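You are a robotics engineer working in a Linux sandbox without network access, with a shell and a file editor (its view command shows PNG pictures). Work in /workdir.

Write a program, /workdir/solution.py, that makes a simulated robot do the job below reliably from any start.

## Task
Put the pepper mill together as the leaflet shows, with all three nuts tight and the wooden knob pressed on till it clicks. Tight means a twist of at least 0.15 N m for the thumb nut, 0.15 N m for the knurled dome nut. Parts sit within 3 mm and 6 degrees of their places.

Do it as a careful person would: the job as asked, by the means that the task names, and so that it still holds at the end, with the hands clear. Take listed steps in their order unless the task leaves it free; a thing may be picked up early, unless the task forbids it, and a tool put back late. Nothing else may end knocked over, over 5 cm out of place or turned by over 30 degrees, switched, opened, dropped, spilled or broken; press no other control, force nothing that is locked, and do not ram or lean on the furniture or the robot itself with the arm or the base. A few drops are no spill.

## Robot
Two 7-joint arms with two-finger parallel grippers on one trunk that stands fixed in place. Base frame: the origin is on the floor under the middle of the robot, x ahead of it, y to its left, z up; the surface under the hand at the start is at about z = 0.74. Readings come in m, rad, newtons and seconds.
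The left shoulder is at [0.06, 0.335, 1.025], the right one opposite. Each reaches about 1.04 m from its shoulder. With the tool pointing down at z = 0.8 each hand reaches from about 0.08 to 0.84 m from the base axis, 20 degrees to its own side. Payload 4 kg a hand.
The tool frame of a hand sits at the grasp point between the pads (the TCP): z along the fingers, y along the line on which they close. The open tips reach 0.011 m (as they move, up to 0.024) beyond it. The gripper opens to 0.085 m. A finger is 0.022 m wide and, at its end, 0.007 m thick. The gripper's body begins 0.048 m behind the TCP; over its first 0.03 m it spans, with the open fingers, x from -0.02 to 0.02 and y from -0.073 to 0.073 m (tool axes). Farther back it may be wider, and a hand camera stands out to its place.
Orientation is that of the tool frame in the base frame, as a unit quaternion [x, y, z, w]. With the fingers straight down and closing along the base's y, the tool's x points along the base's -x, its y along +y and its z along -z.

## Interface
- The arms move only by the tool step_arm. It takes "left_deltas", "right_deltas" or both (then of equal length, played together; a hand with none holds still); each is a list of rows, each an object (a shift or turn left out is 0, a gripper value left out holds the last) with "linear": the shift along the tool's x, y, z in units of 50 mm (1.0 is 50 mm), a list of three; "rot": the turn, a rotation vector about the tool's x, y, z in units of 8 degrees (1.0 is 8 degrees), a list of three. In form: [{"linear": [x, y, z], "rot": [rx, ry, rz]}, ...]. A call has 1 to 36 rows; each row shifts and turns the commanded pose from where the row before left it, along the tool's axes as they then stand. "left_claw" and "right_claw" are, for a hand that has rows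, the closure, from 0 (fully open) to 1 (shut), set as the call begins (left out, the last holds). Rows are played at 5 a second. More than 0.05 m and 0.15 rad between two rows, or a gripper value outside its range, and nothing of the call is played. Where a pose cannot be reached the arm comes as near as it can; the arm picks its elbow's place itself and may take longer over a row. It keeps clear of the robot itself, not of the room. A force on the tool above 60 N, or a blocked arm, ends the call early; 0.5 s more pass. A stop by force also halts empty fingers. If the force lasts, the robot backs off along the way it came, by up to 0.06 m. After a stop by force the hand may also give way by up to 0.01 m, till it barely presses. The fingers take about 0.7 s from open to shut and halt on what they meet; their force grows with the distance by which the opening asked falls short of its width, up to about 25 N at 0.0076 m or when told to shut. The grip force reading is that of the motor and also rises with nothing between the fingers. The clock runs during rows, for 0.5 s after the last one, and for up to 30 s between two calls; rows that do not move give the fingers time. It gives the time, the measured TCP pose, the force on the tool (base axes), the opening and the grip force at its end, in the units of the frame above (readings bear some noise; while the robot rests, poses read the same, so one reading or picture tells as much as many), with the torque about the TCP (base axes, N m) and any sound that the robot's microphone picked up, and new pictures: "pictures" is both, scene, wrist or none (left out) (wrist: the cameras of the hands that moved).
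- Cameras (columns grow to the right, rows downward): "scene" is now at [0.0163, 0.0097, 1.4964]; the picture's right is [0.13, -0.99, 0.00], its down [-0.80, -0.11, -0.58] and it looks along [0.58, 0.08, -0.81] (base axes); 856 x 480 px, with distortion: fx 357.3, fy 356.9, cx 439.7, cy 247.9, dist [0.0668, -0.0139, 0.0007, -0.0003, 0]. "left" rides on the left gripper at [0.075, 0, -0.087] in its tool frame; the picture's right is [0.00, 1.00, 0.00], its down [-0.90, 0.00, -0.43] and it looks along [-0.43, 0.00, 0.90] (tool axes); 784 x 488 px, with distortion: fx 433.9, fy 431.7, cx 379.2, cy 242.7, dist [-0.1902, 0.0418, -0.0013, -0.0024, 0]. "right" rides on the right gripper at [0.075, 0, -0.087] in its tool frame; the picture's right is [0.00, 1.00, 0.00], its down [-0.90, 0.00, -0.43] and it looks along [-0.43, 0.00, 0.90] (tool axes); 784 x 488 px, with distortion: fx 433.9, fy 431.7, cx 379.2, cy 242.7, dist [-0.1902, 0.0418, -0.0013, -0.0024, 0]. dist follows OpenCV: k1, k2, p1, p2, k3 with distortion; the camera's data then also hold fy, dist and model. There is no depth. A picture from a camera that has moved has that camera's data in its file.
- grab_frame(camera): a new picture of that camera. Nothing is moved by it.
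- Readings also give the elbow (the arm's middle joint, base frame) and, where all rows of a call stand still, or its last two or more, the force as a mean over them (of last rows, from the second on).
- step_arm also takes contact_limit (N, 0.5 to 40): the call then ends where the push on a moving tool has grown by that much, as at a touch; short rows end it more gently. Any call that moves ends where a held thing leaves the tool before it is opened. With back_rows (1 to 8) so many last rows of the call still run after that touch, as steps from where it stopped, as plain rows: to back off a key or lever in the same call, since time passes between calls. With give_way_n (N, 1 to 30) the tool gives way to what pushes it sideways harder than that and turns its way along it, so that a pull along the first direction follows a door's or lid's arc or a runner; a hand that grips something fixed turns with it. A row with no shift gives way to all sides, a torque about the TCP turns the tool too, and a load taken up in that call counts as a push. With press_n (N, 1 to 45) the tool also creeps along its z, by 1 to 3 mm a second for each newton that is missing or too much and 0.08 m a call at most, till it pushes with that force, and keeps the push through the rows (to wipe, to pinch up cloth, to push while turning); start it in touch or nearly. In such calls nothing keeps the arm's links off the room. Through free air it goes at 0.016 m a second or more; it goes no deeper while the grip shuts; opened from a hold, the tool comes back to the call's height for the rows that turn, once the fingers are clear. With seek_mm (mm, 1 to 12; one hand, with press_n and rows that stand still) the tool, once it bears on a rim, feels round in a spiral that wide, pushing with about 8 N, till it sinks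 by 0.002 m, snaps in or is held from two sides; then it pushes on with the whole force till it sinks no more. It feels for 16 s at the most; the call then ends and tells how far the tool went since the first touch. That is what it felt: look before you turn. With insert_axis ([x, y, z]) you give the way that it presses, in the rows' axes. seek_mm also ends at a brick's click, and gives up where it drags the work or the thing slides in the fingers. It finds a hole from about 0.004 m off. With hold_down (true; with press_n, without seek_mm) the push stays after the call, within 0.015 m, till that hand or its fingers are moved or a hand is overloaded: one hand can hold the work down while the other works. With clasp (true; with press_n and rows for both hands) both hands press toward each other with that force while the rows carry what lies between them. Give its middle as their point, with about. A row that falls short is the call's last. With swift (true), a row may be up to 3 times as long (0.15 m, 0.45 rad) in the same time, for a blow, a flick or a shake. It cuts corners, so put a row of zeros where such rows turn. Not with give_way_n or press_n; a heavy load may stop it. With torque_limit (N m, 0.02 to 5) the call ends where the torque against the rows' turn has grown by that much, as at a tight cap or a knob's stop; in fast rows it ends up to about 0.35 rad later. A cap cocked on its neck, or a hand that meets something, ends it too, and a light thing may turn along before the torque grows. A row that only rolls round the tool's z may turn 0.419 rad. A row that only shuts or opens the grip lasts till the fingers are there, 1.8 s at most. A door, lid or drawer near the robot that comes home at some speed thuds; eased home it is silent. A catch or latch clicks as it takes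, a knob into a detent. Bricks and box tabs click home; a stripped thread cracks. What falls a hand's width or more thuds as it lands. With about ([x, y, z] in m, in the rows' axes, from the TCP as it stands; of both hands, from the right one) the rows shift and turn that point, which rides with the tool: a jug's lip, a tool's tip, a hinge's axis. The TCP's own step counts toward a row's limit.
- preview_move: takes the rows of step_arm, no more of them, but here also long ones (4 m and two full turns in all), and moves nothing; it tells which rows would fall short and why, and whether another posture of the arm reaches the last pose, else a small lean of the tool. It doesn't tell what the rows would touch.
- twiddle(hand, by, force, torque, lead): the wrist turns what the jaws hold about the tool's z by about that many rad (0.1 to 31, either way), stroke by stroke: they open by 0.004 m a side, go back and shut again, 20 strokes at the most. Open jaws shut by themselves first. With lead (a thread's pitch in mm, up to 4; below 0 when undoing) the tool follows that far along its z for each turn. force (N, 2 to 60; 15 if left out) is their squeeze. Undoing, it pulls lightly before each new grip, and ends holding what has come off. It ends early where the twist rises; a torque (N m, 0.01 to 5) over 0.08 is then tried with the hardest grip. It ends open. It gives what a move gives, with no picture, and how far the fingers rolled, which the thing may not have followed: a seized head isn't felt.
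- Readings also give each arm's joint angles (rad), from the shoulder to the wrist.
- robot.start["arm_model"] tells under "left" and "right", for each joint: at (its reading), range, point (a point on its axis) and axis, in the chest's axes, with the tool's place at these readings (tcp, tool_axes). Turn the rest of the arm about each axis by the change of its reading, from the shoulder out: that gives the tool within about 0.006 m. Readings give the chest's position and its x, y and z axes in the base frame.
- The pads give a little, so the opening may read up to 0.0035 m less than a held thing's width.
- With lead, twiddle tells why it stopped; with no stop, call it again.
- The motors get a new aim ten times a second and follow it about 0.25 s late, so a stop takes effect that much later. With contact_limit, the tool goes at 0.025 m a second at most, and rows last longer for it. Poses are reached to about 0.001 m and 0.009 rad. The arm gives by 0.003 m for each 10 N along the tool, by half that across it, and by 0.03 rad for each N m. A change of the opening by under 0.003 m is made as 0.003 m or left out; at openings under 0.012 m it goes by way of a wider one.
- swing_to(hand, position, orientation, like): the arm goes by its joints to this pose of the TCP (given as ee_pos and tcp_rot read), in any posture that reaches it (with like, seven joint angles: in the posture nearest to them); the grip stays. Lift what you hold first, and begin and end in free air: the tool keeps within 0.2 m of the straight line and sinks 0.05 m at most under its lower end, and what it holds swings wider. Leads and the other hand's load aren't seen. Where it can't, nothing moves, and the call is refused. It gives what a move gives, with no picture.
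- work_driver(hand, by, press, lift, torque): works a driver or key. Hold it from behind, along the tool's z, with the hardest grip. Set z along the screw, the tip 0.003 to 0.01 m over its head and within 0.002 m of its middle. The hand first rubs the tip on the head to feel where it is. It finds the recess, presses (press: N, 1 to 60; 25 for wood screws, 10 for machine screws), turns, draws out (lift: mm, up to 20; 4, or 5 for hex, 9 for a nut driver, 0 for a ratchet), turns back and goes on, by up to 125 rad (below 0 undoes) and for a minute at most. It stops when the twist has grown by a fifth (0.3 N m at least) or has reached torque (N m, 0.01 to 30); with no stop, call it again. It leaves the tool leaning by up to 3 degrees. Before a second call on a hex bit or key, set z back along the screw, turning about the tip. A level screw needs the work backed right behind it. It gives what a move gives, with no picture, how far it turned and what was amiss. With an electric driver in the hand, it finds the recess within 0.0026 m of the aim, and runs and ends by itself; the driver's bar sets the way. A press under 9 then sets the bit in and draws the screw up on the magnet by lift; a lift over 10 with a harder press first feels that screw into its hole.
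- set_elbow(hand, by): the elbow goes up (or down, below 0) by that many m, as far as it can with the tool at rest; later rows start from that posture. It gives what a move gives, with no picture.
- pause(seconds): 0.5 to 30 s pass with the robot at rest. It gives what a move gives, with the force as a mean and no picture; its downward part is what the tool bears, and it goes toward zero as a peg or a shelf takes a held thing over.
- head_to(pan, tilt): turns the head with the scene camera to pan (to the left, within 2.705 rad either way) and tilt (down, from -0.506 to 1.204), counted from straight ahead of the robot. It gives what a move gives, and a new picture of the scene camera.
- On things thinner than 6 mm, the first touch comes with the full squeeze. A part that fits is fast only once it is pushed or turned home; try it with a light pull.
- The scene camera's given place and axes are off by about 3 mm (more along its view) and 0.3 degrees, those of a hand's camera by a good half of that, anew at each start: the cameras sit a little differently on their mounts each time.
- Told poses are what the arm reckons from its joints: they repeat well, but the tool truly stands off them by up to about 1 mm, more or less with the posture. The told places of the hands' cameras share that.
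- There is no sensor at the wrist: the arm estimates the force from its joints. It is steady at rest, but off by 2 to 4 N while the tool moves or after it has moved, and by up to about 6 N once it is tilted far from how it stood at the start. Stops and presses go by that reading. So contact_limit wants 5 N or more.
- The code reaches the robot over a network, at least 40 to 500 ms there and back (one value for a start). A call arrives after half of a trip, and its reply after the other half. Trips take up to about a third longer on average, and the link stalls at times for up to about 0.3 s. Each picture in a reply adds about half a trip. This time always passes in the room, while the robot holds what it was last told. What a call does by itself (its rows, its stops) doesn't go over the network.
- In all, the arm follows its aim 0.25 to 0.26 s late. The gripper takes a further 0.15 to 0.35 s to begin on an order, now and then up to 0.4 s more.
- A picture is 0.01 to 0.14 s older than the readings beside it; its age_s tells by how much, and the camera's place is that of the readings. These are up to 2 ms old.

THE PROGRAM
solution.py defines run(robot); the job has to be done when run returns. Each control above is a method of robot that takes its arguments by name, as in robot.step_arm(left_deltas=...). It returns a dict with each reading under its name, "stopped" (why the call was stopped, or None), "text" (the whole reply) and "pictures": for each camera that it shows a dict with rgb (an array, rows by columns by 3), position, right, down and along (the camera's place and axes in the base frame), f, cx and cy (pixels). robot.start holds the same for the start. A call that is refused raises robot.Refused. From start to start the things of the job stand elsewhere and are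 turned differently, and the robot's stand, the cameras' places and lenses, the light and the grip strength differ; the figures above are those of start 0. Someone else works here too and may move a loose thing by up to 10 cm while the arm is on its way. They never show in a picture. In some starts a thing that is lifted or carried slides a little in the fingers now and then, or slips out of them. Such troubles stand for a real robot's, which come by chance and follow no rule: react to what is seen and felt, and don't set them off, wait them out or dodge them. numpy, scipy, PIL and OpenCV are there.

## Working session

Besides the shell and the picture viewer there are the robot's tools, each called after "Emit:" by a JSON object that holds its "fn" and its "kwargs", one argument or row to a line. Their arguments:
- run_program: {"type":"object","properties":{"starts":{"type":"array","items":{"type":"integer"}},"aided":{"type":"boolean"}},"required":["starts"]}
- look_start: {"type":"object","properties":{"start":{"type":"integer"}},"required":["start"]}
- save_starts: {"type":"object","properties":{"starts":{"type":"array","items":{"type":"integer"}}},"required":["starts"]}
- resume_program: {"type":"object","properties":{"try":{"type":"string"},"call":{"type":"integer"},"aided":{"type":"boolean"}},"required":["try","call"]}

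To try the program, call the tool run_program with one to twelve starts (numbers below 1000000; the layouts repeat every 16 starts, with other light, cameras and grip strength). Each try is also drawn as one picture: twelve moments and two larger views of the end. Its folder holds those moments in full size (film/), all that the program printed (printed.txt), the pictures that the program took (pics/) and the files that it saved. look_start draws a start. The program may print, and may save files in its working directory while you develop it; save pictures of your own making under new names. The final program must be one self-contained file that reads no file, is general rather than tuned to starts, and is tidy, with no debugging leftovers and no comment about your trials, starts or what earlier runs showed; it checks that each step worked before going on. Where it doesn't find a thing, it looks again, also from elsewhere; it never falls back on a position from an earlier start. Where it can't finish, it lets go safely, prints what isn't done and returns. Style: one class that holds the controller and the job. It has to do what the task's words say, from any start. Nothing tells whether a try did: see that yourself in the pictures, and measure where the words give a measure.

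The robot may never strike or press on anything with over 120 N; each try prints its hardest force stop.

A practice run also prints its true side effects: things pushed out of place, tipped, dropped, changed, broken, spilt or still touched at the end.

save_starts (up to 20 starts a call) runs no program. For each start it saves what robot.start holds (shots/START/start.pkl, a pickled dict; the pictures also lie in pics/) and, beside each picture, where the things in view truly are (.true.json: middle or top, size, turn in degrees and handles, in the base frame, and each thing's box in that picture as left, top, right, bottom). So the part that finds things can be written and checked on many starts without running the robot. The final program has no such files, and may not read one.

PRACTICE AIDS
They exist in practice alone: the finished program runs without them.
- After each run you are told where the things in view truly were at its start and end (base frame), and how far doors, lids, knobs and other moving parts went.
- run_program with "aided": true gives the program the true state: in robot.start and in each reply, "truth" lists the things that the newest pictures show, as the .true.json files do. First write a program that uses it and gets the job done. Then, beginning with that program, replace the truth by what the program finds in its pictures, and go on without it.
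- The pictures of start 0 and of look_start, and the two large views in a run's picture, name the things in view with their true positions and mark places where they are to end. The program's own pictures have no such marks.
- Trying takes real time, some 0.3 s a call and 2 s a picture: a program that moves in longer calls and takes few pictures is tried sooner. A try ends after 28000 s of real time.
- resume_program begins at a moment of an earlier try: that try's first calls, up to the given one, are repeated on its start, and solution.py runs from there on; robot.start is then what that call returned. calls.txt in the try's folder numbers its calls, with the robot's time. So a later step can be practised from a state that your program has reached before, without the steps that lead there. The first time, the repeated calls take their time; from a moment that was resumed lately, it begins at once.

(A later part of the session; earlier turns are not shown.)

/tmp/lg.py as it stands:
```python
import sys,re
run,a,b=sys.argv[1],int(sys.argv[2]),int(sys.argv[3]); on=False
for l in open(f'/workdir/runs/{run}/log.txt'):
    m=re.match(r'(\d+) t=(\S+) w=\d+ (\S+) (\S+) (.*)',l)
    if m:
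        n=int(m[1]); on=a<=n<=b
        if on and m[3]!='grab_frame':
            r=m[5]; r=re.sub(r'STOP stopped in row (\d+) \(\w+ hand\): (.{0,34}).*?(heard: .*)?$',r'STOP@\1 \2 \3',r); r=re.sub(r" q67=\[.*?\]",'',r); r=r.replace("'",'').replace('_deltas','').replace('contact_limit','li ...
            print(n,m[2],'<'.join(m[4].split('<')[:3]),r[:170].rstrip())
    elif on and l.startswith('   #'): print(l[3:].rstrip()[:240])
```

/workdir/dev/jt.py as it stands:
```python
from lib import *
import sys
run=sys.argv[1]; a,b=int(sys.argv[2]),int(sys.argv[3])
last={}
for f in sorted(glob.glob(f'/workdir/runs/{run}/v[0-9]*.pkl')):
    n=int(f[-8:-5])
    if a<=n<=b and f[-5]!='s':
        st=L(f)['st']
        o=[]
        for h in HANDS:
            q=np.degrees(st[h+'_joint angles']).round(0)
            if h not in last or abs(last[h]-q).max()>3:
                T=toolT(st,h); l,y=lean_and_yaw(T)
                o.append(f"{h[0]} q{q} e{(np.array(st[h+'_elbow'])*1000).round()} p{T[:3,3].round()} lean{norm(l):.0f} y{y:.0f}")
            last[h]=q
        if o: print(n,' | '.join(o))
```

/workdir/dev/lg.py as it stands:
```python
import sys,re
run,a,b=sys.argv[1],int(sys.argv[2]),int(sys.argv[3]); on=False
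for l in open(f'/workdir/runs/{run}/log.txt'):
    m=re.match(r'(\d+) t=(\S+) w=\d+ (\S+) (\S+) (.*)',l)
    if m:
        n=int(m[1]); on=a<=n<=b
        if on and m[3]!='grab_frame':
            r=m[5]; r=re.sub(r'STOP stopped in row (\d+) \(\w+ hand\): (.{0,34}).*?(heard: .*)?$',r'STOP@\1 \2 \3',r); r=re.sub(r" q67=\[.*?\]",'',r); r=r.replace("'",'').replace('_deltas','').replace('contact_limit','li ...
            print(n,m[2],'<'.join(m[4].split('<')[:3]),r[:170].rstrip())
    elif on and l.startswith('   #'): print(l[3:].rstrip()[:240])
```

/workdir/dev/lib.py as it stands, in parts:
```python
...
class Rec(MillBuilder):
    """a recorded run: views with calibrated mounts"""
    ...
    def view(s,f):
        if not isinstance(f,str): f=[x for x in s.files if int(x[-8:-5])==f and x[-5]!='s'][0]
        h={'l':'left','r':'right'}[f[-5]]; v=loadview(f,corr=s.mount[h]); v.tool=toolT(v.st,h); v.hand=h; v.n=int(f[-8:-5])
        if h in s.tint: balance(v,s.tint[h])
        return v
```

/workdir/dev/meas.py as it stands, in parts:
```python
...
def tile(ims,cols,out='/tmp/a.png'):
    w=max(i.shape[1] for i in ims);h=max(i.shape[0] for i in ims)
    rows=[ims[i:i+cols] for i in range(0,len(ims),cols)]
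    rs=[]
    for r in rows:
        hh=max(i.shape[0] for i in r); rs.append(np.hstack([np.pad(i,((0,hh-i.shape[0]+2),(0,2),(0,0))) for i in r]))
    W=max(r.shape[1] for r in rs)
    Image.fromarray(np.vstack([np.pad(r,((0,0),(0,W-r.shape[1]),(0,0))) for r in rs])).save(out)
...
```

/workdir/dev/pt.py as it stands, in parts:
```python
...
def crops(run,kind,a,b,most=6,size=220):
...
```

```bash
cd /workdir && cat src/c_vision.py
```

```text
# ---------------------------------------------------------------- pictures

def glints(brightness, scale):
    """How strongly a small bright spot stands out near each pixel; scale is in pixels a mm."""
    sides = [np.round(7 * scale * heading(a)[:2]).astype(int) for a in (0, 45, 90, 135)]
    around = np.max([np.roll(brightness, side, (0, 1)) + np.roll(brightness, -side, (0, 1)) for side in sides], 0)
    return cv2.dilate(brightness - around / 2, cv2.getStructuringElement(cv2.MORPH_ELLIPSE, (int(22 * scale) | 1,) * 2))


def make_view(picture, correction=np.eye(4)):
    """A picture with its camera's pose, its colour gradients and, at half size, its tones and glints."""
    axes = np.stack([picture["right"], picture["down"], picture["along"]], 1)
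    told = pose(np.array(picture["position"]) * 1000, Rotation.from_matrix(axes).as_matrix())
    rgb = cv2.GaussianBlur(picture["rgb"].astype(np.float32), (0, 0), 0.9)
    slopes = [cv2.Sobel(rgb, cv2.CV_32F, dx, 1 - dx, scale=16).astype(np.int16) for dx in (1, 0)]
    level = 128 * (cv2.GaussianBlur(rgb.mean(2), (0, 0), 3.0) + 25)
    grain = float(np.median(np.linalg.norm(slopes[0][::4, ::4], axis=2)))
    faint = np.maximum(0.035 * level, 2.2 * grain).astype(np.int16)
    tone = np.log(rgb[::2, ::2] + 6) @ np.float32([[1, 0, 0], [-1, 1, 1], [0, -1, 0]])
    tone = np.dstack([tone, glints(tone[..., 2], picture["f"] / max(150, told[2, 3] - TABLE) / 2)])
    return SimpleNamespace(T=told @ correction, told=told, tone=tone, slopes=slopes, faint=faint, screens=[],
                           responses={}, size=np.array(rgb.shape[1::-1]),
                           focal=np.array([picture["f"], picture["fy"]]), dist=np.array(picture["dist"]),
                           centre=np.array([picture["cx"], picture["cy"]]))


def project(view, points, camera=None):
    T = view.T if camera is None else camera
    q = (points - T[:3, 3]) @ T[:3, :3]
    depth = np.maximum(q[..., 2], 1e-3)
    x, y = np.clip(q[..., 0] / depth, -2, 2), np.clip(q[..., 1] / depth, -2, 2)
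    k1, k2, p1, p2, k3 = view.dist
    rr = x * x + y * y
    gain = 1 + rr * (k1 + rr * (k2 + rr * k3))
    return np.stack([x * gain + 2 * p1 * x * y + p2 * (rr + 2 * x * x),
                     y * gain + 2 * p2 * x * y + p1 * (rr + 2 * y * y)], -1) * view.focal + view.centre


def on_level(view, pixels, z):
    """Where the rays through these pixels meet the height z."""
    flat = (np.reshape(pixels, (-1, 1, 2)) - view.centre) / view.focal
    flat = cv2.undistortPointsIter(flat, np.eye(3), view.dist, None, None, (3, 30, 1e-7))[:, 0]
    rays = np.c_[flat, np.ones(len(flat))] @ view.T[:3, :3].T
    return view.T[:3, 3] + rays * ((z - view.T[2, 3]) / np.minimum(rays[:, 2], -0.05))[:, None]


def sample(image, pixels):
    pixels = pixels.astype(np.float32)
    return cv2.remap(image, pixels[..., 0], pixels[..., 1], cv2.INTER_LINEAR, borderMode=cv2.BORDER_REPLICATE)


def in_sight(view, points, screens=()):
    """Which points lie in the picture with none of the (shape, pose) screens before them."""
    pixels = project(view, points)
    seen = ((pixels > 3) & (pixels < view.size - 4)).all(1) & ((points - view.T[:3, 3]) @ view.T[:3, 2] > 20)
    for s, T in [*view.screens, *screens]:
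        back = inverse(T)
        if seen.any():
            seen[seen] = ~blocked(s, carry(back, points[seen]), carry(back, view.T[:3, 3]))
    return seen


def outline(view, s, T, screens=(), most=400):
    """The shape's edge samples that show in the view: their indices and weights."""
    eye = carry(inverse(T), view.T[:3, 3])
    sight = unit(eye - s.edges[:, 0])
    first, second = (sight * s.edges[:, 2]).sum(1), (sight * s.edges[:, 3]).sum(1)
    rim = first * second < 0
    crease = (first > 0) & (second > 0) & ((s.edges[:, 2] * s.edges[:, 3]).sum(1) < 0.7)
    length = np.linalg.norm(np.cross(sight, s.edges[:, 1]), axis=1)
    index = np.flatnonzero((rim | crease) & (length > 0.25))
    index = index[np.linspace(0, len(index) - 1, min(len(index), 2 * most)).astype(int)]
    lifted = s.edges[index, 0] + 0.3 * unit(s.edges[index, 2] + s.edges[index, 3]) + 0.5 * sight[index]
    index = index[in_sight(view, carry(T, lifted), [(s, T), *screens])]
    index = index[np.linspace(0, len(index) - 1, min(len(index), most)).astype(int)]
    return index, np.where(rim[index], 1.0, 0.5) * length[index]


def in_picture(view, T, edges):
    """Pixels and normals of edge samples."""
    pixels = project(view, carry(T, edges[:, 0]))
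    along = unit(project(view, carry(T, edges[:, 0] + 0.1 * edges[:, 1])) - pixels)
    return pixels, along[:, ::-1] * [1, -1]


def nearest_edges(view, pixels, normals, reach):
    """Along each normal: how far off the likeliest edge lies, and how clear it is (0 to 1)."""
    offsets = np.arange(-np.ceil(reach) - 1, np.ceil(reach) + 1.1, 0.5)
    track = pixels[:, None] + offsets[:, None] * normals[:, None]
    gx, gy = (sample(g, track) for g in view.slopes)
    nx, ny = normals[:, :1, None], normals[:, 1:, None]
    across, askew = np.linalg.norm(gx * nx + gy * ny, axis=2), np.linalg.norm(gy * nx - gx * ny, axis=2)
    ratio = np.maximum(across - askew, 0) / sample(view.faint, track)
    clarity = (ratio ** 2 / (1 + ratio ** 2))[:, 2:-2]
    before, here, after = across[:, :-4], across[:, 2:-2], across[:, 4:]
    clarity *= (here >= across[:, 1:-3]) & (here > across[:, 3:-1])
    rows = np.arange(len(pixels))
    peak = (clarity * np.exp(-(offsets[2:-2] / reach) ** 2)).argmax(1)
    a, b, c = before[rows, peak], here[rows, peak], after[rows, peak]
    return offsets[2 + peak] + np.clip(0.5 * (c - a) / np.maximum(2 * b - a - c, 1e-6), -0.5, 0.5), clarity[rows, peak]


def support(views, s, T, screens=(), slack=1.2):
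    """The share of the shape's edges that the views bear out."""
    found = total = 0.0
    for view in views:
        index, weights = outline(view, s, T, screens)
        if len(index):
            offsets, clarity = nearest_edges(view, *in_picture(view, T, s.edges[index]), 2.0)
            found += (weights * clarity * np.exp(-0.5 * (offsets / slack) ** 2)).sum()
            total += weights.sum()
    return found / max(total, 12.0)


def nudge(F, x):
    """The motion that turns about the frame F by x[3:6] and shifts along it by x[:3]."""
    return about(F, pose(x[:3]) @ turn(x[3:6]))


def adjust(views, layout, spread, reaches, screens=(), faith=1.0):
    """Finds the parameters x for which the shapes' edges best meet those in the views.

    layout(x) gives the (shape, pose) pairs and each view's camera pose; x is expected
    within spread of zero, and faith weighs the edges against that.
    """
    spread = np.asarray(spread, float)
    x = np.zeros(len(spread))
    for reach in reaches:
        things, cameras = layout(x)
        matches = []
        for v, view in enumerate(views):
            view = SimpleNamespace(**{**vars(view), "T": cameras[v]})
            for k, (s, T) in enumerate(things):
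                index, weights = outline(view, s, T, [*screens, *things[:k], *things[k + 1:]])
                if len(index):
                    pixels, normals = in_picture(view, T, s.edges[index])
                    offsets, clarity = nearest_edges(view, pixels, normals, reach)
                    matches.append((v, k, index, normals, (pixels * normals).sum(1) + offsets, weights * clarity))
        if not matches:
            break

        def misses(values):
            now, lenses = layout(values)
            return np.concatenate([
                (project(views[v], carry(now[k][1], now[k][0].edges[index, 0]), lenses[v]) * normals).sum(1) - aims
                for v, k, index, normals, aims, _ in matches])

        trust = faith * np.concatenate([m[-1] for m in matches])
        start = misses(x)
        slopes = np.stack([(misses(x + 0.01 * e) - start) * 100 for e in np.eye(len(x))], 1) * spread
        step = np.zeros(len(x))
        for _ in range(4):
            weights = trust / (1 + ((start + slopes @ step) / (0.4 * reach)) ** 2) ** 2 / max(1.0, reach / 2) ** 2
            information = slopes.T @ (slopes * weights[:, None]) + np.eye(len(x))
            step = -np.linalg.solve(information, slopes.T @ (weights * start) + x / spread)
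        x = x + step * spread
    return x


def refine(views, s, T, spread, reaches, screens=(), F=None, faith=1.0):
    """The pose near T that fits the views; the spread is in the frame F, else about the shape's middle."""
    cameras, F = [view.T for view in views], T @ pose(s.middle) if F is None else F
    x = adjust(views, lambda x: ([(s, nudge(F, x) @ T)], cameras), spread, reaches, screens, faith)
    return nudge(F, x) @ T


def edge_maps(view, slack):
    """For each of eight directions, how clear an edge lies within slack pixels."""
    gx, gy = view.slopes
    xx, xy, yy = (np.einsum("ijk,ijk->ij", a, b, dtype=np.float32) for a, b in ((gx, gx), (gx, gy), (gy, gy)))
    maps = []
    for a in np.arange(8) * np.pi / 8:
        c, s = np.float32(np.cos(a)), np.float32(np.sin(a))
        power = np.maximum(c * c * xx + 2 * c * s * xy + s * s * yy, 0)
        across, askew = np.sqrt(power), np.sqrt(np.maximum(xx + yy - power, 0))
        ratio = np.maximum(across - 1.5 * askew, 0) / view.faint
        crest = across / (cv2.dilate(across, np.ones((3, 3))) + 0.1)
        clarity = cv2.dilate(ratio ** 2 / (1 + ratio ** 2) * crest ** 2,
                             cv2.getStructuringElement(cv2.MORPH_ELLIPSE, (2 * slack - 1,) * 2))
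        maps.append((255 * cv2.GaussianBlur(clarity, (0, 0), 0.7 * slack)).astype(np.uint8))
    return np.stack(maps)


def grid(spans, pitch):
    axes = [np.arange(-int(span / pitch), int(span / pitch) + 1) * pitch for span in spans]
    return np.stack(np.meshgrid(*axes), -1).reshape(-1, len(spans))


def sweep(views, s, T, offsets, slack=2, screens=(), most=90):
    """How well the shape's edges meet those in the views when it is moved by each of the offsets."""
    found, total = np.zeros(len(offsets)), 0.0
    for view in views:
        index, weights = outline(view, s, T, screens, most)
        if len(index) < 6:
            continue
        normals = in_picture(view, T, s.edges[index])[1]
        ways = np.round(np.arctan2(normals[:, 1], normals[:, 0]) * 8 / np.pi).astype(int) % 8
        pixels = project(view, carry(T, s.edges[index, 0]) + offsets[:, None])
        u, v = np.moveaxis(np.clip(pixels + 1.5, 0, view.size + 1).astype(int), -1, 0)
        if slack not in view.responses:
            view.responses[slack] = np.pad(edge_maps(view, slack), ((0, 0), (1, 1), (1, 1)))
        found += view.responses[slack][ways, v, u] @ weights / 255
        total += weights.sum()
    return found / max(total, 12.0)
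```

```bash
cd /workdir && cat > /tmp/n58.py <<'E'
from lib import *
from pt import crops
ims=crops('017_start58','nut',338,345,8)[:8]
r=Rec('017_start58')
for n in (338,340,342,345):
    v=r.view(n)
    print(n,[(t['centre'],t.get('tilt')) for t in v.truth if t['name']=='thumb nut'])
ims+=crops('017_start45','shaft',118,135,8)
tile(ims,4)
E
dev/py /tmp/n58.py
```

```text
017_start58 338 r dist 195 sup 0.28 paint 0.52 tone [ 0.08  0.68 -0.51  0.18] tint [0.21 0.27] table [-0.04 -0.08  0.05]
017_start58 340 r dist 202 sup 0.16 paint 0.37 tone [ 0.09  0.61 -0.38  0.23] tint [0.21 0.27] table [-0.04 -0.07  0.04]
017_start58 342 r dist 177 sup 0.18 paint 0.43 tone [ 0.1   0.68 -0.33  0.19] tint [0.21 0.27] table [-0.02 -0.06 -0.02]
017_start58 345 r dist 134 sup 0.13 paint 0.29 tone [ 0.1   0.65 -0.31  0.53] tint [0.21 0.27] table [-0.01 -0.04 -0.11]
338 [([0.577, 0.167, 0.87], 0), ([0.717, -0.013, 0.747], 180)]
340 [([0.577, 0.167, 0.87], 0), ([0.717, -0.013, 0.747], 180)]
342 [([0.577, 0.167, 0.87], 0), ([0.717, -0.013, 0.747], 180)]
345 [([0.577, 0.167, 0.87], 0), ([0.717, -0.013, 0.747], 180)]
017_start45 121 l dist 290 sup 0.19 paint 0.37 tone [-0.13 -0.23 -0.08  0.63] tint [0.19 0.26] table [ 0.   -0.   -0.02]
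017_start45 123 l dist 281 sup 0.01 paint 0.12 tone [-0.03 -0.07  0.06  0.02] tint [0.19 0.26] table [-0.01 -0.04  0.02]
017_start45 125 l dist 409 sup 0.02 paint 0.04 tone [-0.   -0.   -0.02  0.04] tint [0.19 0.26] table [-0.03 -0.1   0.04]
017_start45 127 l dist 421 sup 0.25 paint 0.50 tone [-0.16 -0.26  0.22  0.09] tint [0.19 0.26] table [-0.   -0.02  0.03]
017_start45 131 r dist 550 sup 0.06 paint 0.01 tone [ 0.12 -0.05 -0.7   0.31] tint [0.21 0.3 ] table [-0.02 -0.02  0.01]
017_start45 134 r dist 468 sup 0.03 paint 0.17 tone [ 0.07 -0.08 -0.57  0.22] tint [0.21 0.3 ] table [-0.02 -0.02 -0.01]
```

View /tmp/a.png

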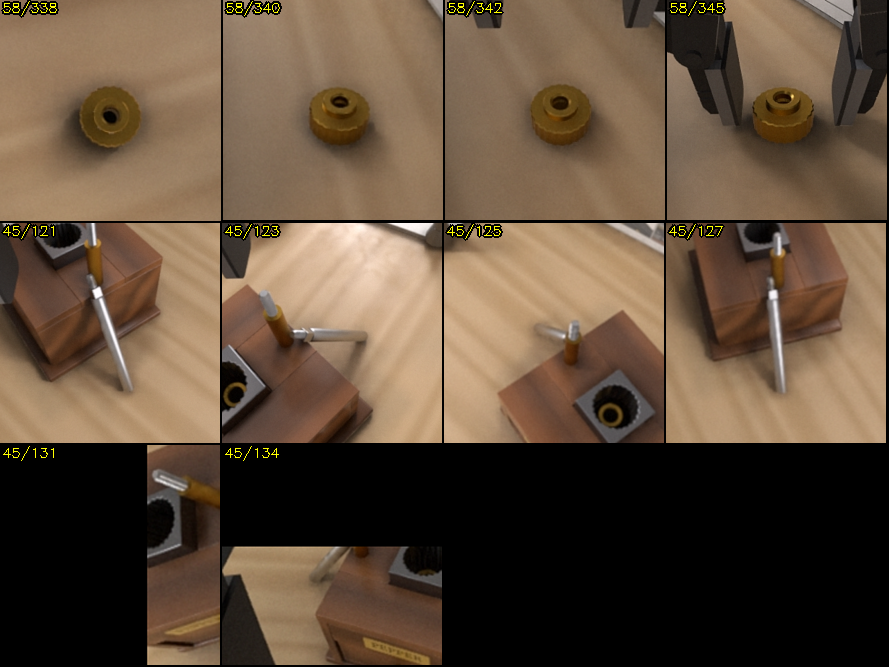

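```bash
cd /workdir && python3 dev/lg.py 017_start63 26 62 | cut -c1-200; echo; python3 dev/lg.py 017_start62 528 580 | grep -v "travel<\(park\|study\)" | cut -c1-260; echo;  python3 dev/lg.py 017_start57 398 450 | grep "^#" | cut -c1-200
```

```text
26 89.2 travel<bring<take {left: 13, left_claw: 0.755} l:[572.1, 497.1, 842.1] F[0.1, -0.4, 3.9] g20.7/0.1
# sight drawer [-0.4 -0.7  0.4] 0.70 0.47 0.80
28 92.7 steer<take<fetch {left: 9, lim: 8} l:[571.5, 495.5, 801.6] F[0.3, 0.0, 3.9] g20.7/0.0
29 94.2 steer<take<fetch {left: 3, lim: 8} l:[572.1, 496.5, 786.7] F[-0.4, 1.1, 1.0] g20.7/0.1
# sight drawer [ 0.  -0.2  0.4] 0.78 0.70
31 96.6 set_fingers<take<fetch {left: 1, left_claw: 1.0} l:[572.4, 496.7, 787.2] F[-0.1, 1.1, 1.1] g6.7/39.1
# gripped drawer 6.70 [24.7 -3.2 40. ] [24.  -3.2 41.2]
32 98.5 take<fetch<assemble {left: 5} l:[571.8, 496.3, 827.6] F[1.1, 1.4, -1.0] g6.7/38.8
33 105.4 travel<bring<fit {left: 30} l:[405.6, 52.1, 820.0] F[0.8, 0.0, 1.7] g6.7/38.7
# watch right [330 -30  48] 2.22 [0.5 0.5]
34 109.9 travel<watch<fit {right: 16, right_claw: 0.0} r:[439.8, -52.3, 977.2] F[0.4, 2.3, 0.8] g85.1/0.1
# gauge drawer case 0.72 d[-0.9 -0.5 -0.1] -0.4 | HELD 0.46 [   7.9 -175.2   42.9] lean[0.4 0. ] y0.3 d[-6.1 -0.2 -2.4]
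37 115.5 steer<slide<slide_in {left: 7, lim: 7} l:[405.7, 53.1, 815.1] F[-0.7, 0.9, 2.2] g6.7/38.4 STOP@3 the force on the tool changed by a
# gauge drawer case 0.75 d[-0.7  0.   0.2] 0.3 | HELD 0.41 [   6.5 -175.7   36.8] lean[-0.3  0.2] y0.0 d[0.2 0.  0.4]
40 120.5 steer<slide<slide_in {left: 10, lim: 7} l:[405.9, 52.9, 814.1] F[0.9, 1.4, 0.4] g6.7/39.2 STOP@4 the force on the tool changed by a
41 121.9 steer<slide<slide_in {left: 9, lim: 7} l:[406.3, 54.0, 813.1] F[0.8, 0.9, 0.5] g6.7/39.1 STOP@3 the force on the tool changed by a
42 123.4 steer<slide<slide_in {left: 10, lim: 7} l:[407.8, 53.5, 812.3] F[-0.3, -0.6, 1.3] g6.7/38.5 STOP@3 the force on the tool changed by a
# gauge drawer case 0.72 d[ 0.1 -0.1  0.2] 0.1 | HELD 0.40 [   4.7 -173.1   34.1] lean[-0.2  1. ] y-0.3 d[0.6 0.2 0.4]
45 128.2 steer<slide<slide_in {left: 8, lim: 7} l:[407.2, 53.9, 811.4] F[0.5, 0.4, 0.4] g6.7/38.6 STOP@3 the force on the tool changed by a
46 129.6 steer<slide<slide_in {left: 8, lim: 7} l:[407.3, 54.0, 810.5] F[-0.9, 0.8, 0.3] g6.7/38.8 STOP@3 the force on the tool changed by a
47 131.2 steer<slide<slide_in {left: 9, lim: 7} l:[407.8, 54.2, 809.8] F[1.2, 2.0, 0.4] g6.7/38.7 STOP@3 the force on the tool changed by a
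# gauge drawer case 0.74 d[0.1 0.2 0. ] 0.1 | HELD 0.49 [   4.  -173.2   29.5] lean[-0.1 -3.9] y0.1 d[1.5 0.5 0.6]
50 135.5 steer<slide<slide_in {left: 8, lim: 7} l:[407.0, 53.7, 808.1] F[1.1, 1.4, -0.3] g6.7/38.7 STOP@4 the force on the tool changed by a
51 137.1 steer<slide<slide_in {left: 8, lim: 7} l:[407.0, 55.1, 805.0] F[0.0, -0.8, 0.6] g6.7/39.0 STOP@4 the force on the tool changed by a
52 138.9 steer<slide<slide_in {left: 8, lim: 7} l:[409.5, 54.2, 802.8] F[1.1, 1.5, 1.5] g6.7/38.6 STOP@4 the force on the tool changed by a
# gauge drawer case 0.73 d[-0. -0. -0.] -0.0 | HELD 0.51 [   1.4 -171.9   22.8] lean[-0.2  0. ] y0.4 d[0.1 0.3 1. ]
55 143.2 steer<slide<slide_in {left: 4, lim: 7} l:[408.0, 54.4, 801.1] F[0.5, -0.5, -0.4] g6.7/39.0 STOP@4 the force on the tool changed by a
56 144.9 steer<slide<slide_in {left: 3, lim: 7} l:[407.2, 54.9, 798.9] F[0.8, 1.0, 1.2] g6.7/39.1 STOP@3 the force on the tool changed by a
57 146.6 steer<slide<slide_in {left: 5, lim: 7} l:[413.6, 55.2, 797.4] F[1.2, 0.6, 0.6] g6.7/38.6 STOP@5 the force on the tool changed by a
# gauge drawer case 0.75 d[-0.4  2.7  0.1] -0.1 | HELD 0.64 [  -0.  -169.8    5.8] lean[ 0.5 -8.4] y-0.2 d[4.  0.6 8.7]
60 151.9 steer<slide<slide_in {left: 5, lim: 7} l:[408.9, 50.4, 794.9] F[1.0, 1.9, 1.1] g6.7/39.0
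61 153.2 steer<slide<slide_in {left: 2, lim: 7} l:[408.9, 50.4, 795.0] F[0.9, 1.9, 0.9] g6.7/38.4
62 156.5 steer<slide<slide_in {left: 5, lim: 7} l:[414.5, 48.8, 794.6] F[-1.2, 0.8, 0.6] g6.7/38.9

528 1419.6 steer<lower<fit {left: 6, lim: 6.0} l:[518.6, 110.3, 920.8] F[-0.9, 0.1, 2.6] g23.2/26.3 STOP@5 the force on the tool changed by a
529 1420.7 set_fingers<let_go<release {left: 1, left_claw: 0.546} l:[517.6, 109.9, 920.8] F[-0.9, -0.8, 1.3] g38.4/0.0
530 1422.3 let_go<release<fit {left: 5} l:[518.1, 109.8, 960.8] F[-0.5, -0.3, 1.0] g38.4/0.0
# gauge dome nut case 0.67 d[0.2 0.1 0.8] 0.0 | crank 0.67 [ -0.    0.4 141.2] lean[2.2 4.2] y0.9 | dome nut 0.63 [  0.1   0.4 154.9] lean[-0.5  0.6] y0.1
534 1431.4 travel<bring<tighten {left: 5, left_claw: 0.546} l:[519.0, 109.3, 946.7] F[0.8, -0.4, 0.7] g38.4/0.0
535 1436.3 travel<hold_crank<tighten {right: 17, right_claw: 0.694} r:[537.0, -26.3, 926.2] F[-0.6, -2.7, 1.4] g25.6/0.1
# gauge dome nut case 0.67 d[-0.3 -0.   0.5] -0.1 | crank 0.72 [  0.4   0.4 141.3] lean[0.6 4.2] y0.9 | dome nut 0.63 [ -0.1   0.5 155.5] lean[-0.4  0.5] y0.3
538 1441.2 steer<hold_crank<tighten {right: 7, lim: 8} r:[534.5, 0.4, 912.6] F[-2.2, -2.3, -0.2] g25.6/0.1
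539 1442.5 steer<hold_crank<tighten {right: 4, lim: 8} r:[533.3, 14.1, 907.4] F[-2.1, -3.0, 1.1] g25.6/0.1
540 1443.9 set_fingers<hold_crank<tighten {right: 1, right_claw: 1.0} r:[533.1, 14.2, 907.2] F[-2.3, -2.8, 1.0] g6.0/26.0
# pin 6.00 [-1.6  1.6  4.3]
541 1445.1 steer<hold_crank<tighten {right: 3, lim: 6.0} r:[531.8, 15.6, 911.2] F[-1.0, -2.1, 1.7] g6.0/25.3
# gauge dome nut case 0.68 d[0.  0.  0.7] 0.0 | crank 0.64 [  0.1  -0.6 140.1] lean[0.2 0.5] y2.1 | dome nut 0.73 [ -0.9  -0.5 155.3] lean[-0.2  0.5] y0.2
544 1449.5 steer<tighten<assemble {left: 3, lim: 8} l:[518.9, 111.3, 935.8] F[-0.2, -0.5, 1.0] g38.4/0.0
545 1450.5 steer<tighten<assemble {left: 2, lim: 8} l:[517.9, 111.6, 928.3] F[0.6, 0.0, 1.3] g38.4/0.1
546 1451.5 steer<tighten<assemble {left: 2, lim: 8} l:[518.7, 110.8, 924.2] F[0.2, -0.3, 0.8] g38.4/0.1
547 1515.6 screw_down<tighten<assemble {hand: left, by: 31, force: 15, torque: 0.25, lead: 1.0} l:[518.2, 111.3, 923.1] F[-0.1, -0.2, 1.5] g35.2/0.1  fingers rolled: 17.977 strokes: 6
548 1586.8 screw_down<tighten<assemble {hand: left, by: 31, force: 15, torque: 0.25, lead: 1.0} l:[518.4, 111.5, 922.0] F[-1.3, 0.2, 1.5] g35.2/0.1  fingers rolled: 15.882 strokes: 6
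549 1625.8 screw_down<tighten<assemble {hand: left, by: 31, force: 15, torque: 0.25, lead: 1.0} l:[519.5, 111.1, 931.4] F[-0.4, -0.9, 0.8] g36.0/0.1 STOP it turns too hard, or the strokes slip, at about 0.20 N
550 1628.5 screw_down<tighten<assemble {hand: left, by: 31, force: 15, torque: 0.25, lead: 1.0} l:[519.4, 111.1, 931.4] F[-0.7, -0.8, 1.4] g0.0/21.9 STOP the jaws are shut, and hold nothing fingers rolled: 0.0
551 1629.9 set_fingers<let_go<tighten {left: 1, left_claw: 0.546} l:[519.4, 111.0, 931.4] F[-1.0, -0.6, 0.8] g38.9/0.1
552 1631.1 let_go<tighten<assemble {left: 3} l:[519.4, 110.7, 959.6] F[0.7, 0.1, 1.5] g38.9/0.1
# gauge dome nut case 0.69 d[ 0.6 -2.5  0.5] 0.0 | crank 0.69 [  0.7   0.3 140.3] lean[0.4 0.6] y1.0 | dome nut 0.60 [  0.3   0.4 148.7] lean[0.5 0.1] y0.4
555 1634.8 set_fingers<tighten<assemble {right: 1, right_claw: 0.694} r:[531.5, 15.3, 911.2] F[-2.4, -2.5, -1.2] g26.0/0.1
556 1636.0 tighten<assemble<persist {right: 3} r:[535.9, -24.7, 930.8] F[-3.2, -2.1, 0.2] g26.0/0.1
# TROUBLE dome nut the dome nut is not tight
# CHECKPOINT trouble 556 cpu 346
557 1637.5 notice_loss<recover<persist {seconds: 1}
558 1639.9 steer<clear_hands<recover {left: 9, lim: 15} l:[519.1, 110.7, 1000.5] F[-0.6, 0.0, -0.2] g38.9/0.0
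559 1642.1 steer<clear_hands<recover {right: 8, lim: 15} r:[537.2, -25.2, 970.5] F[-2.8, -1.6, -1.7] g26.0/0.1
561 1653.3 travel<bring<tighten {left: 15, left_claw: 0.546} l:[518.2, 108.2, 941.1] F[0.0, -0.4, 0.7] g38.9/0.1
562 1657.4 travel<hold_crank<tighten {right: 17, right_claw: 0.694} r:[537.1, -27.6, 928.8] F[-2.9, -1.7, 0.0] g26.0/0.0
# gauge dome nut case 0.67 d[-0.8  2.5  0.6] -0.1 | crank 0.66 [  0.6   0.5 140.6] lean[0.1 0.6] y0.9 | dome nut 0.62 [  0.7   0.4 148.6] lean[ 0.2 -0.2] y0.6
565 1662.3 steer<hold_crank<tighten {right: 7, lim: 8} r:[534.5, 1.9, 917.7] F[-1.9, -1.0, -0.9] g26.0/0.0
566 1663.7 steer<hold_crank<tighten {right: 4, lim: 8} r:[533.8, 15.6, 910.6] F[-1.1, -2.6, -0.4] g26.0/0.0
567 1665.0 set_fingers<hold_crank<tighten {right: 1, right_claw: 1.0} r:[533.7, 15.4, 910.6] F[-1.0, -2.7, -0.5] g6.0/25.6
# pin 6.00 [-1.8  0.6 -0. ]
568 1665.8 steer<hold_crank<tighten {right: 1, lim: 6.0} r:[532.2, 15.5, 910.7] F[-1.2, -3.1, 0.5] g6.0/25.9
# gauge dome nut case 0.67 d[-0.1  0.1  0.6] 0.1 | crank 0.50 [ -0.3   0.3 139.9] lean[ -0.5 -10.6] y0.3 | dome nut 0.65 [  0.4  -0.1 148.7] lean[ 0.5 -1.1] y0.9
571 1670.1 steer<tighten<assemble {left: 4, lim: 8} l:[518.8, 111.0, 929.2] F[-1.5, -1.3, 1.4] g38.9/0.1
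572 1671.1 steer<tighten<assemble {left: 2, lim: 8} l:[518.8, 110.1, 921.6] F[-0.2, -0.6, 0.5] g38.9/0.1
573 1672.2 steer<tighten<assemble {left: 2, lim: 8} l:[519.8, 111.3, 917.8] F[0.4, 0.4, 1.4] g38.9/0.1
574 1686.7 screw_down<tighten<assemble {hand: left, by: 31, force: 15, torque: 0.25, lead: 1.0} l:[520.2, 111.1, 917.9] F[-0.4, -0.4, 1.6] g36.0/0.1 STOP the twist at the wrist rose to the torque asked for fin
575 1688.0 set_fingers<let_go<tighten {left: 1, left_claw: 0.546} l:[520.2, 111.1, 917.9] F[-0.4, -0.5, 1.8] g39.1/0.0
576 1689.3 let_go<tighten<assemble {left: 3} l:[520.4, 111.2, 945.1] F[0.0, 0.7, 1.4] g39.1/0.1
# gauge dome nut case 0.69 d[-0.1 -0.1  1. ] -0.1 | crank 0.53 [  0.3   0.2 140.1] lean[ 0.4 -2.5] y0.7 | dome nut 0.43 [  0.2  -0.3 148.7] lean[ 0.1 -0.2] y-0.2
579 1693.4 set_fingers<tighten<assemble {right: 1, right_claw: 0.694} r:[531.7, 15.5, 910.8] F[-2.4, -1.5, -0.1] g26.0/0.0
580 1694.8 tighten<assemble<persist {right: 4} r:[537.0, -24.2, 930.2] F[-1.7, -1.1, -1.1] g26.0/0.0
# CHECKPOINT knob 580 cpu 355

# ledge collar 139.50 try 0 [  0.5   0.3 134.5] [ 0.1 -0.1]
# gauge collar case 0.69 d[-0.  -0.1  0.7] 0.0 | collar 0.74 [  0.1   0.2 131.9] lean[-0.2  0.1] y0.0
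# CHECKPOINT crank 403 cpu 281
# match crank 0.72 [ 677.3 -299.1  770.7] T0 y-93 | 0.65 [ 677.3 -299.1  770.6] T0 y-93 | 0.45 [ 678.1 -291.6  771.3] T0 y-93 |
# plan crank None 20.00
# plan crank None 20.00
# plan crank None 20.00
# match dome 0.28 [ 703.  -267.3  765.3] T85 y146 | 0.25 [ 703.2 -267.3  765.6] T85 y146 | 0.25 [ 703.2 -267.3  765.6] T85 y146 |
# plan dome None 20.00
# plan dome right 5.99 [ 704.  -268.9  784.5] lean 8 yaw 175 grip [-19.2   1.6   9.5] goal [ 520.  -121.6  774.1] lean 15 yaw -90
# sight dome [-0.6  0.1 -0.2] 0.43 0.22 0.17
# sight dome [-0.3  1.  -0.8] 0.25 0.25
# gripped dome 0.00 [-3.7  9.5 19.6] [-3.4  9.5 18.9]
# TROUBLE crank the fingers did not get the dome
# CHECKPOINT trouble 420 cpu 313
# match crank 0.67 [ 677.6 -298.5  772. ] T0 y-93 | 0.61 [ 677.6 -298.6  771.9] T0 y-93 | 0.45 [ 677.8 -291.4  771.7] T0 y-93 |
# plan crank None 20.00
# plan crank None 20.00
# plan crank None 20.00
# match dome 0.16 [ 702.2 -264.9  762.3] T84 y165 | 0.22 [ 700.1 -266.1  759. ] T67 y136 | 0.22 [ 700.1 -266.1  759. ] T67 y136 |
# match dome 0.32 [ 702.8 -267.4  761. ] T65 y104 | 0.32 [ 702.8 -267.4  761. ] T65 y104 |
# match dome 0.21 [ 702.4 -268.5  762.4] T83 y161 | 0.22 [ 702.7 -269.7  764.5] T65 y-20 | 0.22 [ 702.7 -269.7  764.5] T65 y-20 |
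# match dome 0.34 [ 702.7 -267.4  761. ] T64 y99 | 0.34 [ 702.7 -267.4  761. ] T64 y99 |
# match crank 0.79 [ 676.9 -299.   770. ] T0 y-93 | 0.72 [ 676.9 -299.   770. ] T0 y-93 | 0.50 [ 677.1 -292.1  769.7] T0 y-93 |
# plan crank right 1.76 [ 678.6 -265.5  782.1] lean 0 yaw 87 grip [ 4.   0.  25.1] goal [573.7  18.4 905.7] lean 0 yaw 88
# sight crank [0.5 0.  0.6] 0.69 0.70 0.50
```

```bash
cd /workdir && cat dev/gv.py | head -30; dev/py gv.py 017_start63 36 39 59; python3 dev/lg.py 017_start63 19 25 | cut -c1-200; dev/py jt.py 017_start63 33 60; grep -h "other arm" runs/01[67]*/log.txt | cut -c1-400
```

```text
"""gv.py run n [n...] : overlay of gauge results -> /tmp/a.png ; env RAW=1 no dots, SIZE, ZOOM=x,y,z,r (case frame)"""
from lib import *
import os
def things_of(g):
    names=g['names']; sh=[mill_shape(tuple(o for o in g['fitted'] if o not in names))]+[SHAPES[STEPS[o].kind] for o in names]+([SHAPES[g['held']]] if g['held'] else [])
    return sh
def gviews(d,g):
    vs=[]
    for n,T in zip(g['ns'],g['cams']):
        f=glob.glob(f'{d}/v{n:03d}?.pkl')[0]; h={'l':'left','r':'right'}[f[-5]]; v=loadview(f,corr=g['mount'][h]); v.T0=v.T; v.T=T; v.screens+=[(SHAPES[k],P) for k,P in g['screens']]; v.hand=h; vs.append(v)
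    return vs
if __name__=='__main__':
    d='/workdir/runs/'+sys.argv[1]; ims=[]
    for n in sys.argv[2:]:
        g=pickle.load(open(f'{d}/g{int(n):03d}.pkl','rb')); th=list(zip(things_of(g),g['poses']))
        for v in gviews(d,g):
            box=None
            if 'ZOOM' in os.environ:
                *c,r=map(float,os.environ['ZOOM'].split(',')); p=carry(g['poses'][0],c); q=project(v,p); k=r*v.focal[0]/norm(p-v.T[:3,3]); box=(*(q-k),*(q+k))
            ims.append(label(overlay(v,th,int(os.environ.get('SIZE',600)),box=box,dots='RAW' not in os.environ),f"{n} {g['name']} {v.hand}"))
    tile(ims,int(os.environ.get('COLS',2)))
# calibrate left 0.96 [0.3 1.9 0.8] [0.2 0.3]
# calibrate right 0.94 [-1.6 -0.8  3.6] [0.2 0.3]
# survey case 0.58 [579.6  66.9 739.5] -93.16
# survey nut 0.82 [ 708.4 -156.7  755.2] T0 y0
# survey bush 0.80 [ 611.7 -191.9  756.2] T0 y-0
# survey bridge 0.78 [ 736.9 -247.7  759.3] T0 y90
# survey knob 0.76 [ 794.5 -246.6  758.7] T0 y0
# survey shaft 0.72 [704.2 285.7 802.7] T1 y-87
# survey collar 0.68 [ 624.8 -249.4  752.1] T0 y0
# survey crank 0.67 [ 685.5 -242.3  767.5] T0 y-90
# survey nut 0.64 [578.6 -69.2 747.8] T0 y0
# survey hopper 0.57 [895.6 376.9 758.2] T0 y-0
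# survey cone 0.50 [715.1 205.3 761.6] T2 y-130
# survey burr 0.46 [554.8 328.9 761.2] T0 y57
# survey drawer 0.42 [529.9 476.6 759.4] T0 y88
# survey dome 0.36 [ 639.8 -371.4  755.4] T89 y91
20 70.7 travel<park<study {right: 36} r:[349.7, -500.3, 1040.1] F[0.0, 2.2, 1.5] g85.1/0.2
21 71.8 travel<park<study {right: 1} r:[350.0, -500.1, 1039.9] F[0.0, 2.1, 1.5] g85.1/0.0
22 74.7 travel<study<inspect {left: 10, left_claw: 0.0} l:[513.1, 448.3, 887.5] F[1.3, -0.8, 1.6] g85.1/0.0
24 79.8 travel<study<inspect {left: 17, left_claw: 0.0} l:[561.1, 464.6, 886.6] F[-0.1, 1.1, 1.3] g85.1/0.0
# match drawer 0.67 [529.5 475.  762.7] T0 y87 | 0.45 [527.8 475.8 756.6] T0 y87 | 0.06 [531.4 541.  756.7] T0 y87 |
# plan drawer left 0.09 [571.7 497.1 786.9] lean 0 yaw 87 grip [24.   3.2 41.2] goal [405.8  52.4 791.4] lean 0 yaw -93
35 l q[  55.   36.   24.  106.  -21.   43. -105.] e[ 210.  129. 1363.] p[406.  52. 820.] lean0 y-93 | r q[  16.   15.  -16.  108.  -12.   38. -142.] e[ 164. -306. 1432.] p[440. -52. 977.] lean22 y60
85 t=190.0 w=999 step_arm fit<assemble<persist<build {'left_deltas': 2} l:[414.5, 48.8, 794.6] F[-1.2, 0.7, 0.4] g6.7/39.1 q67=[0.841, -2.463]  left hand out of reach, approached as far as the arm can: row 1 (row 1: the arm would meet the other arm; short by 0.003 m and 0.0 rad)
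```

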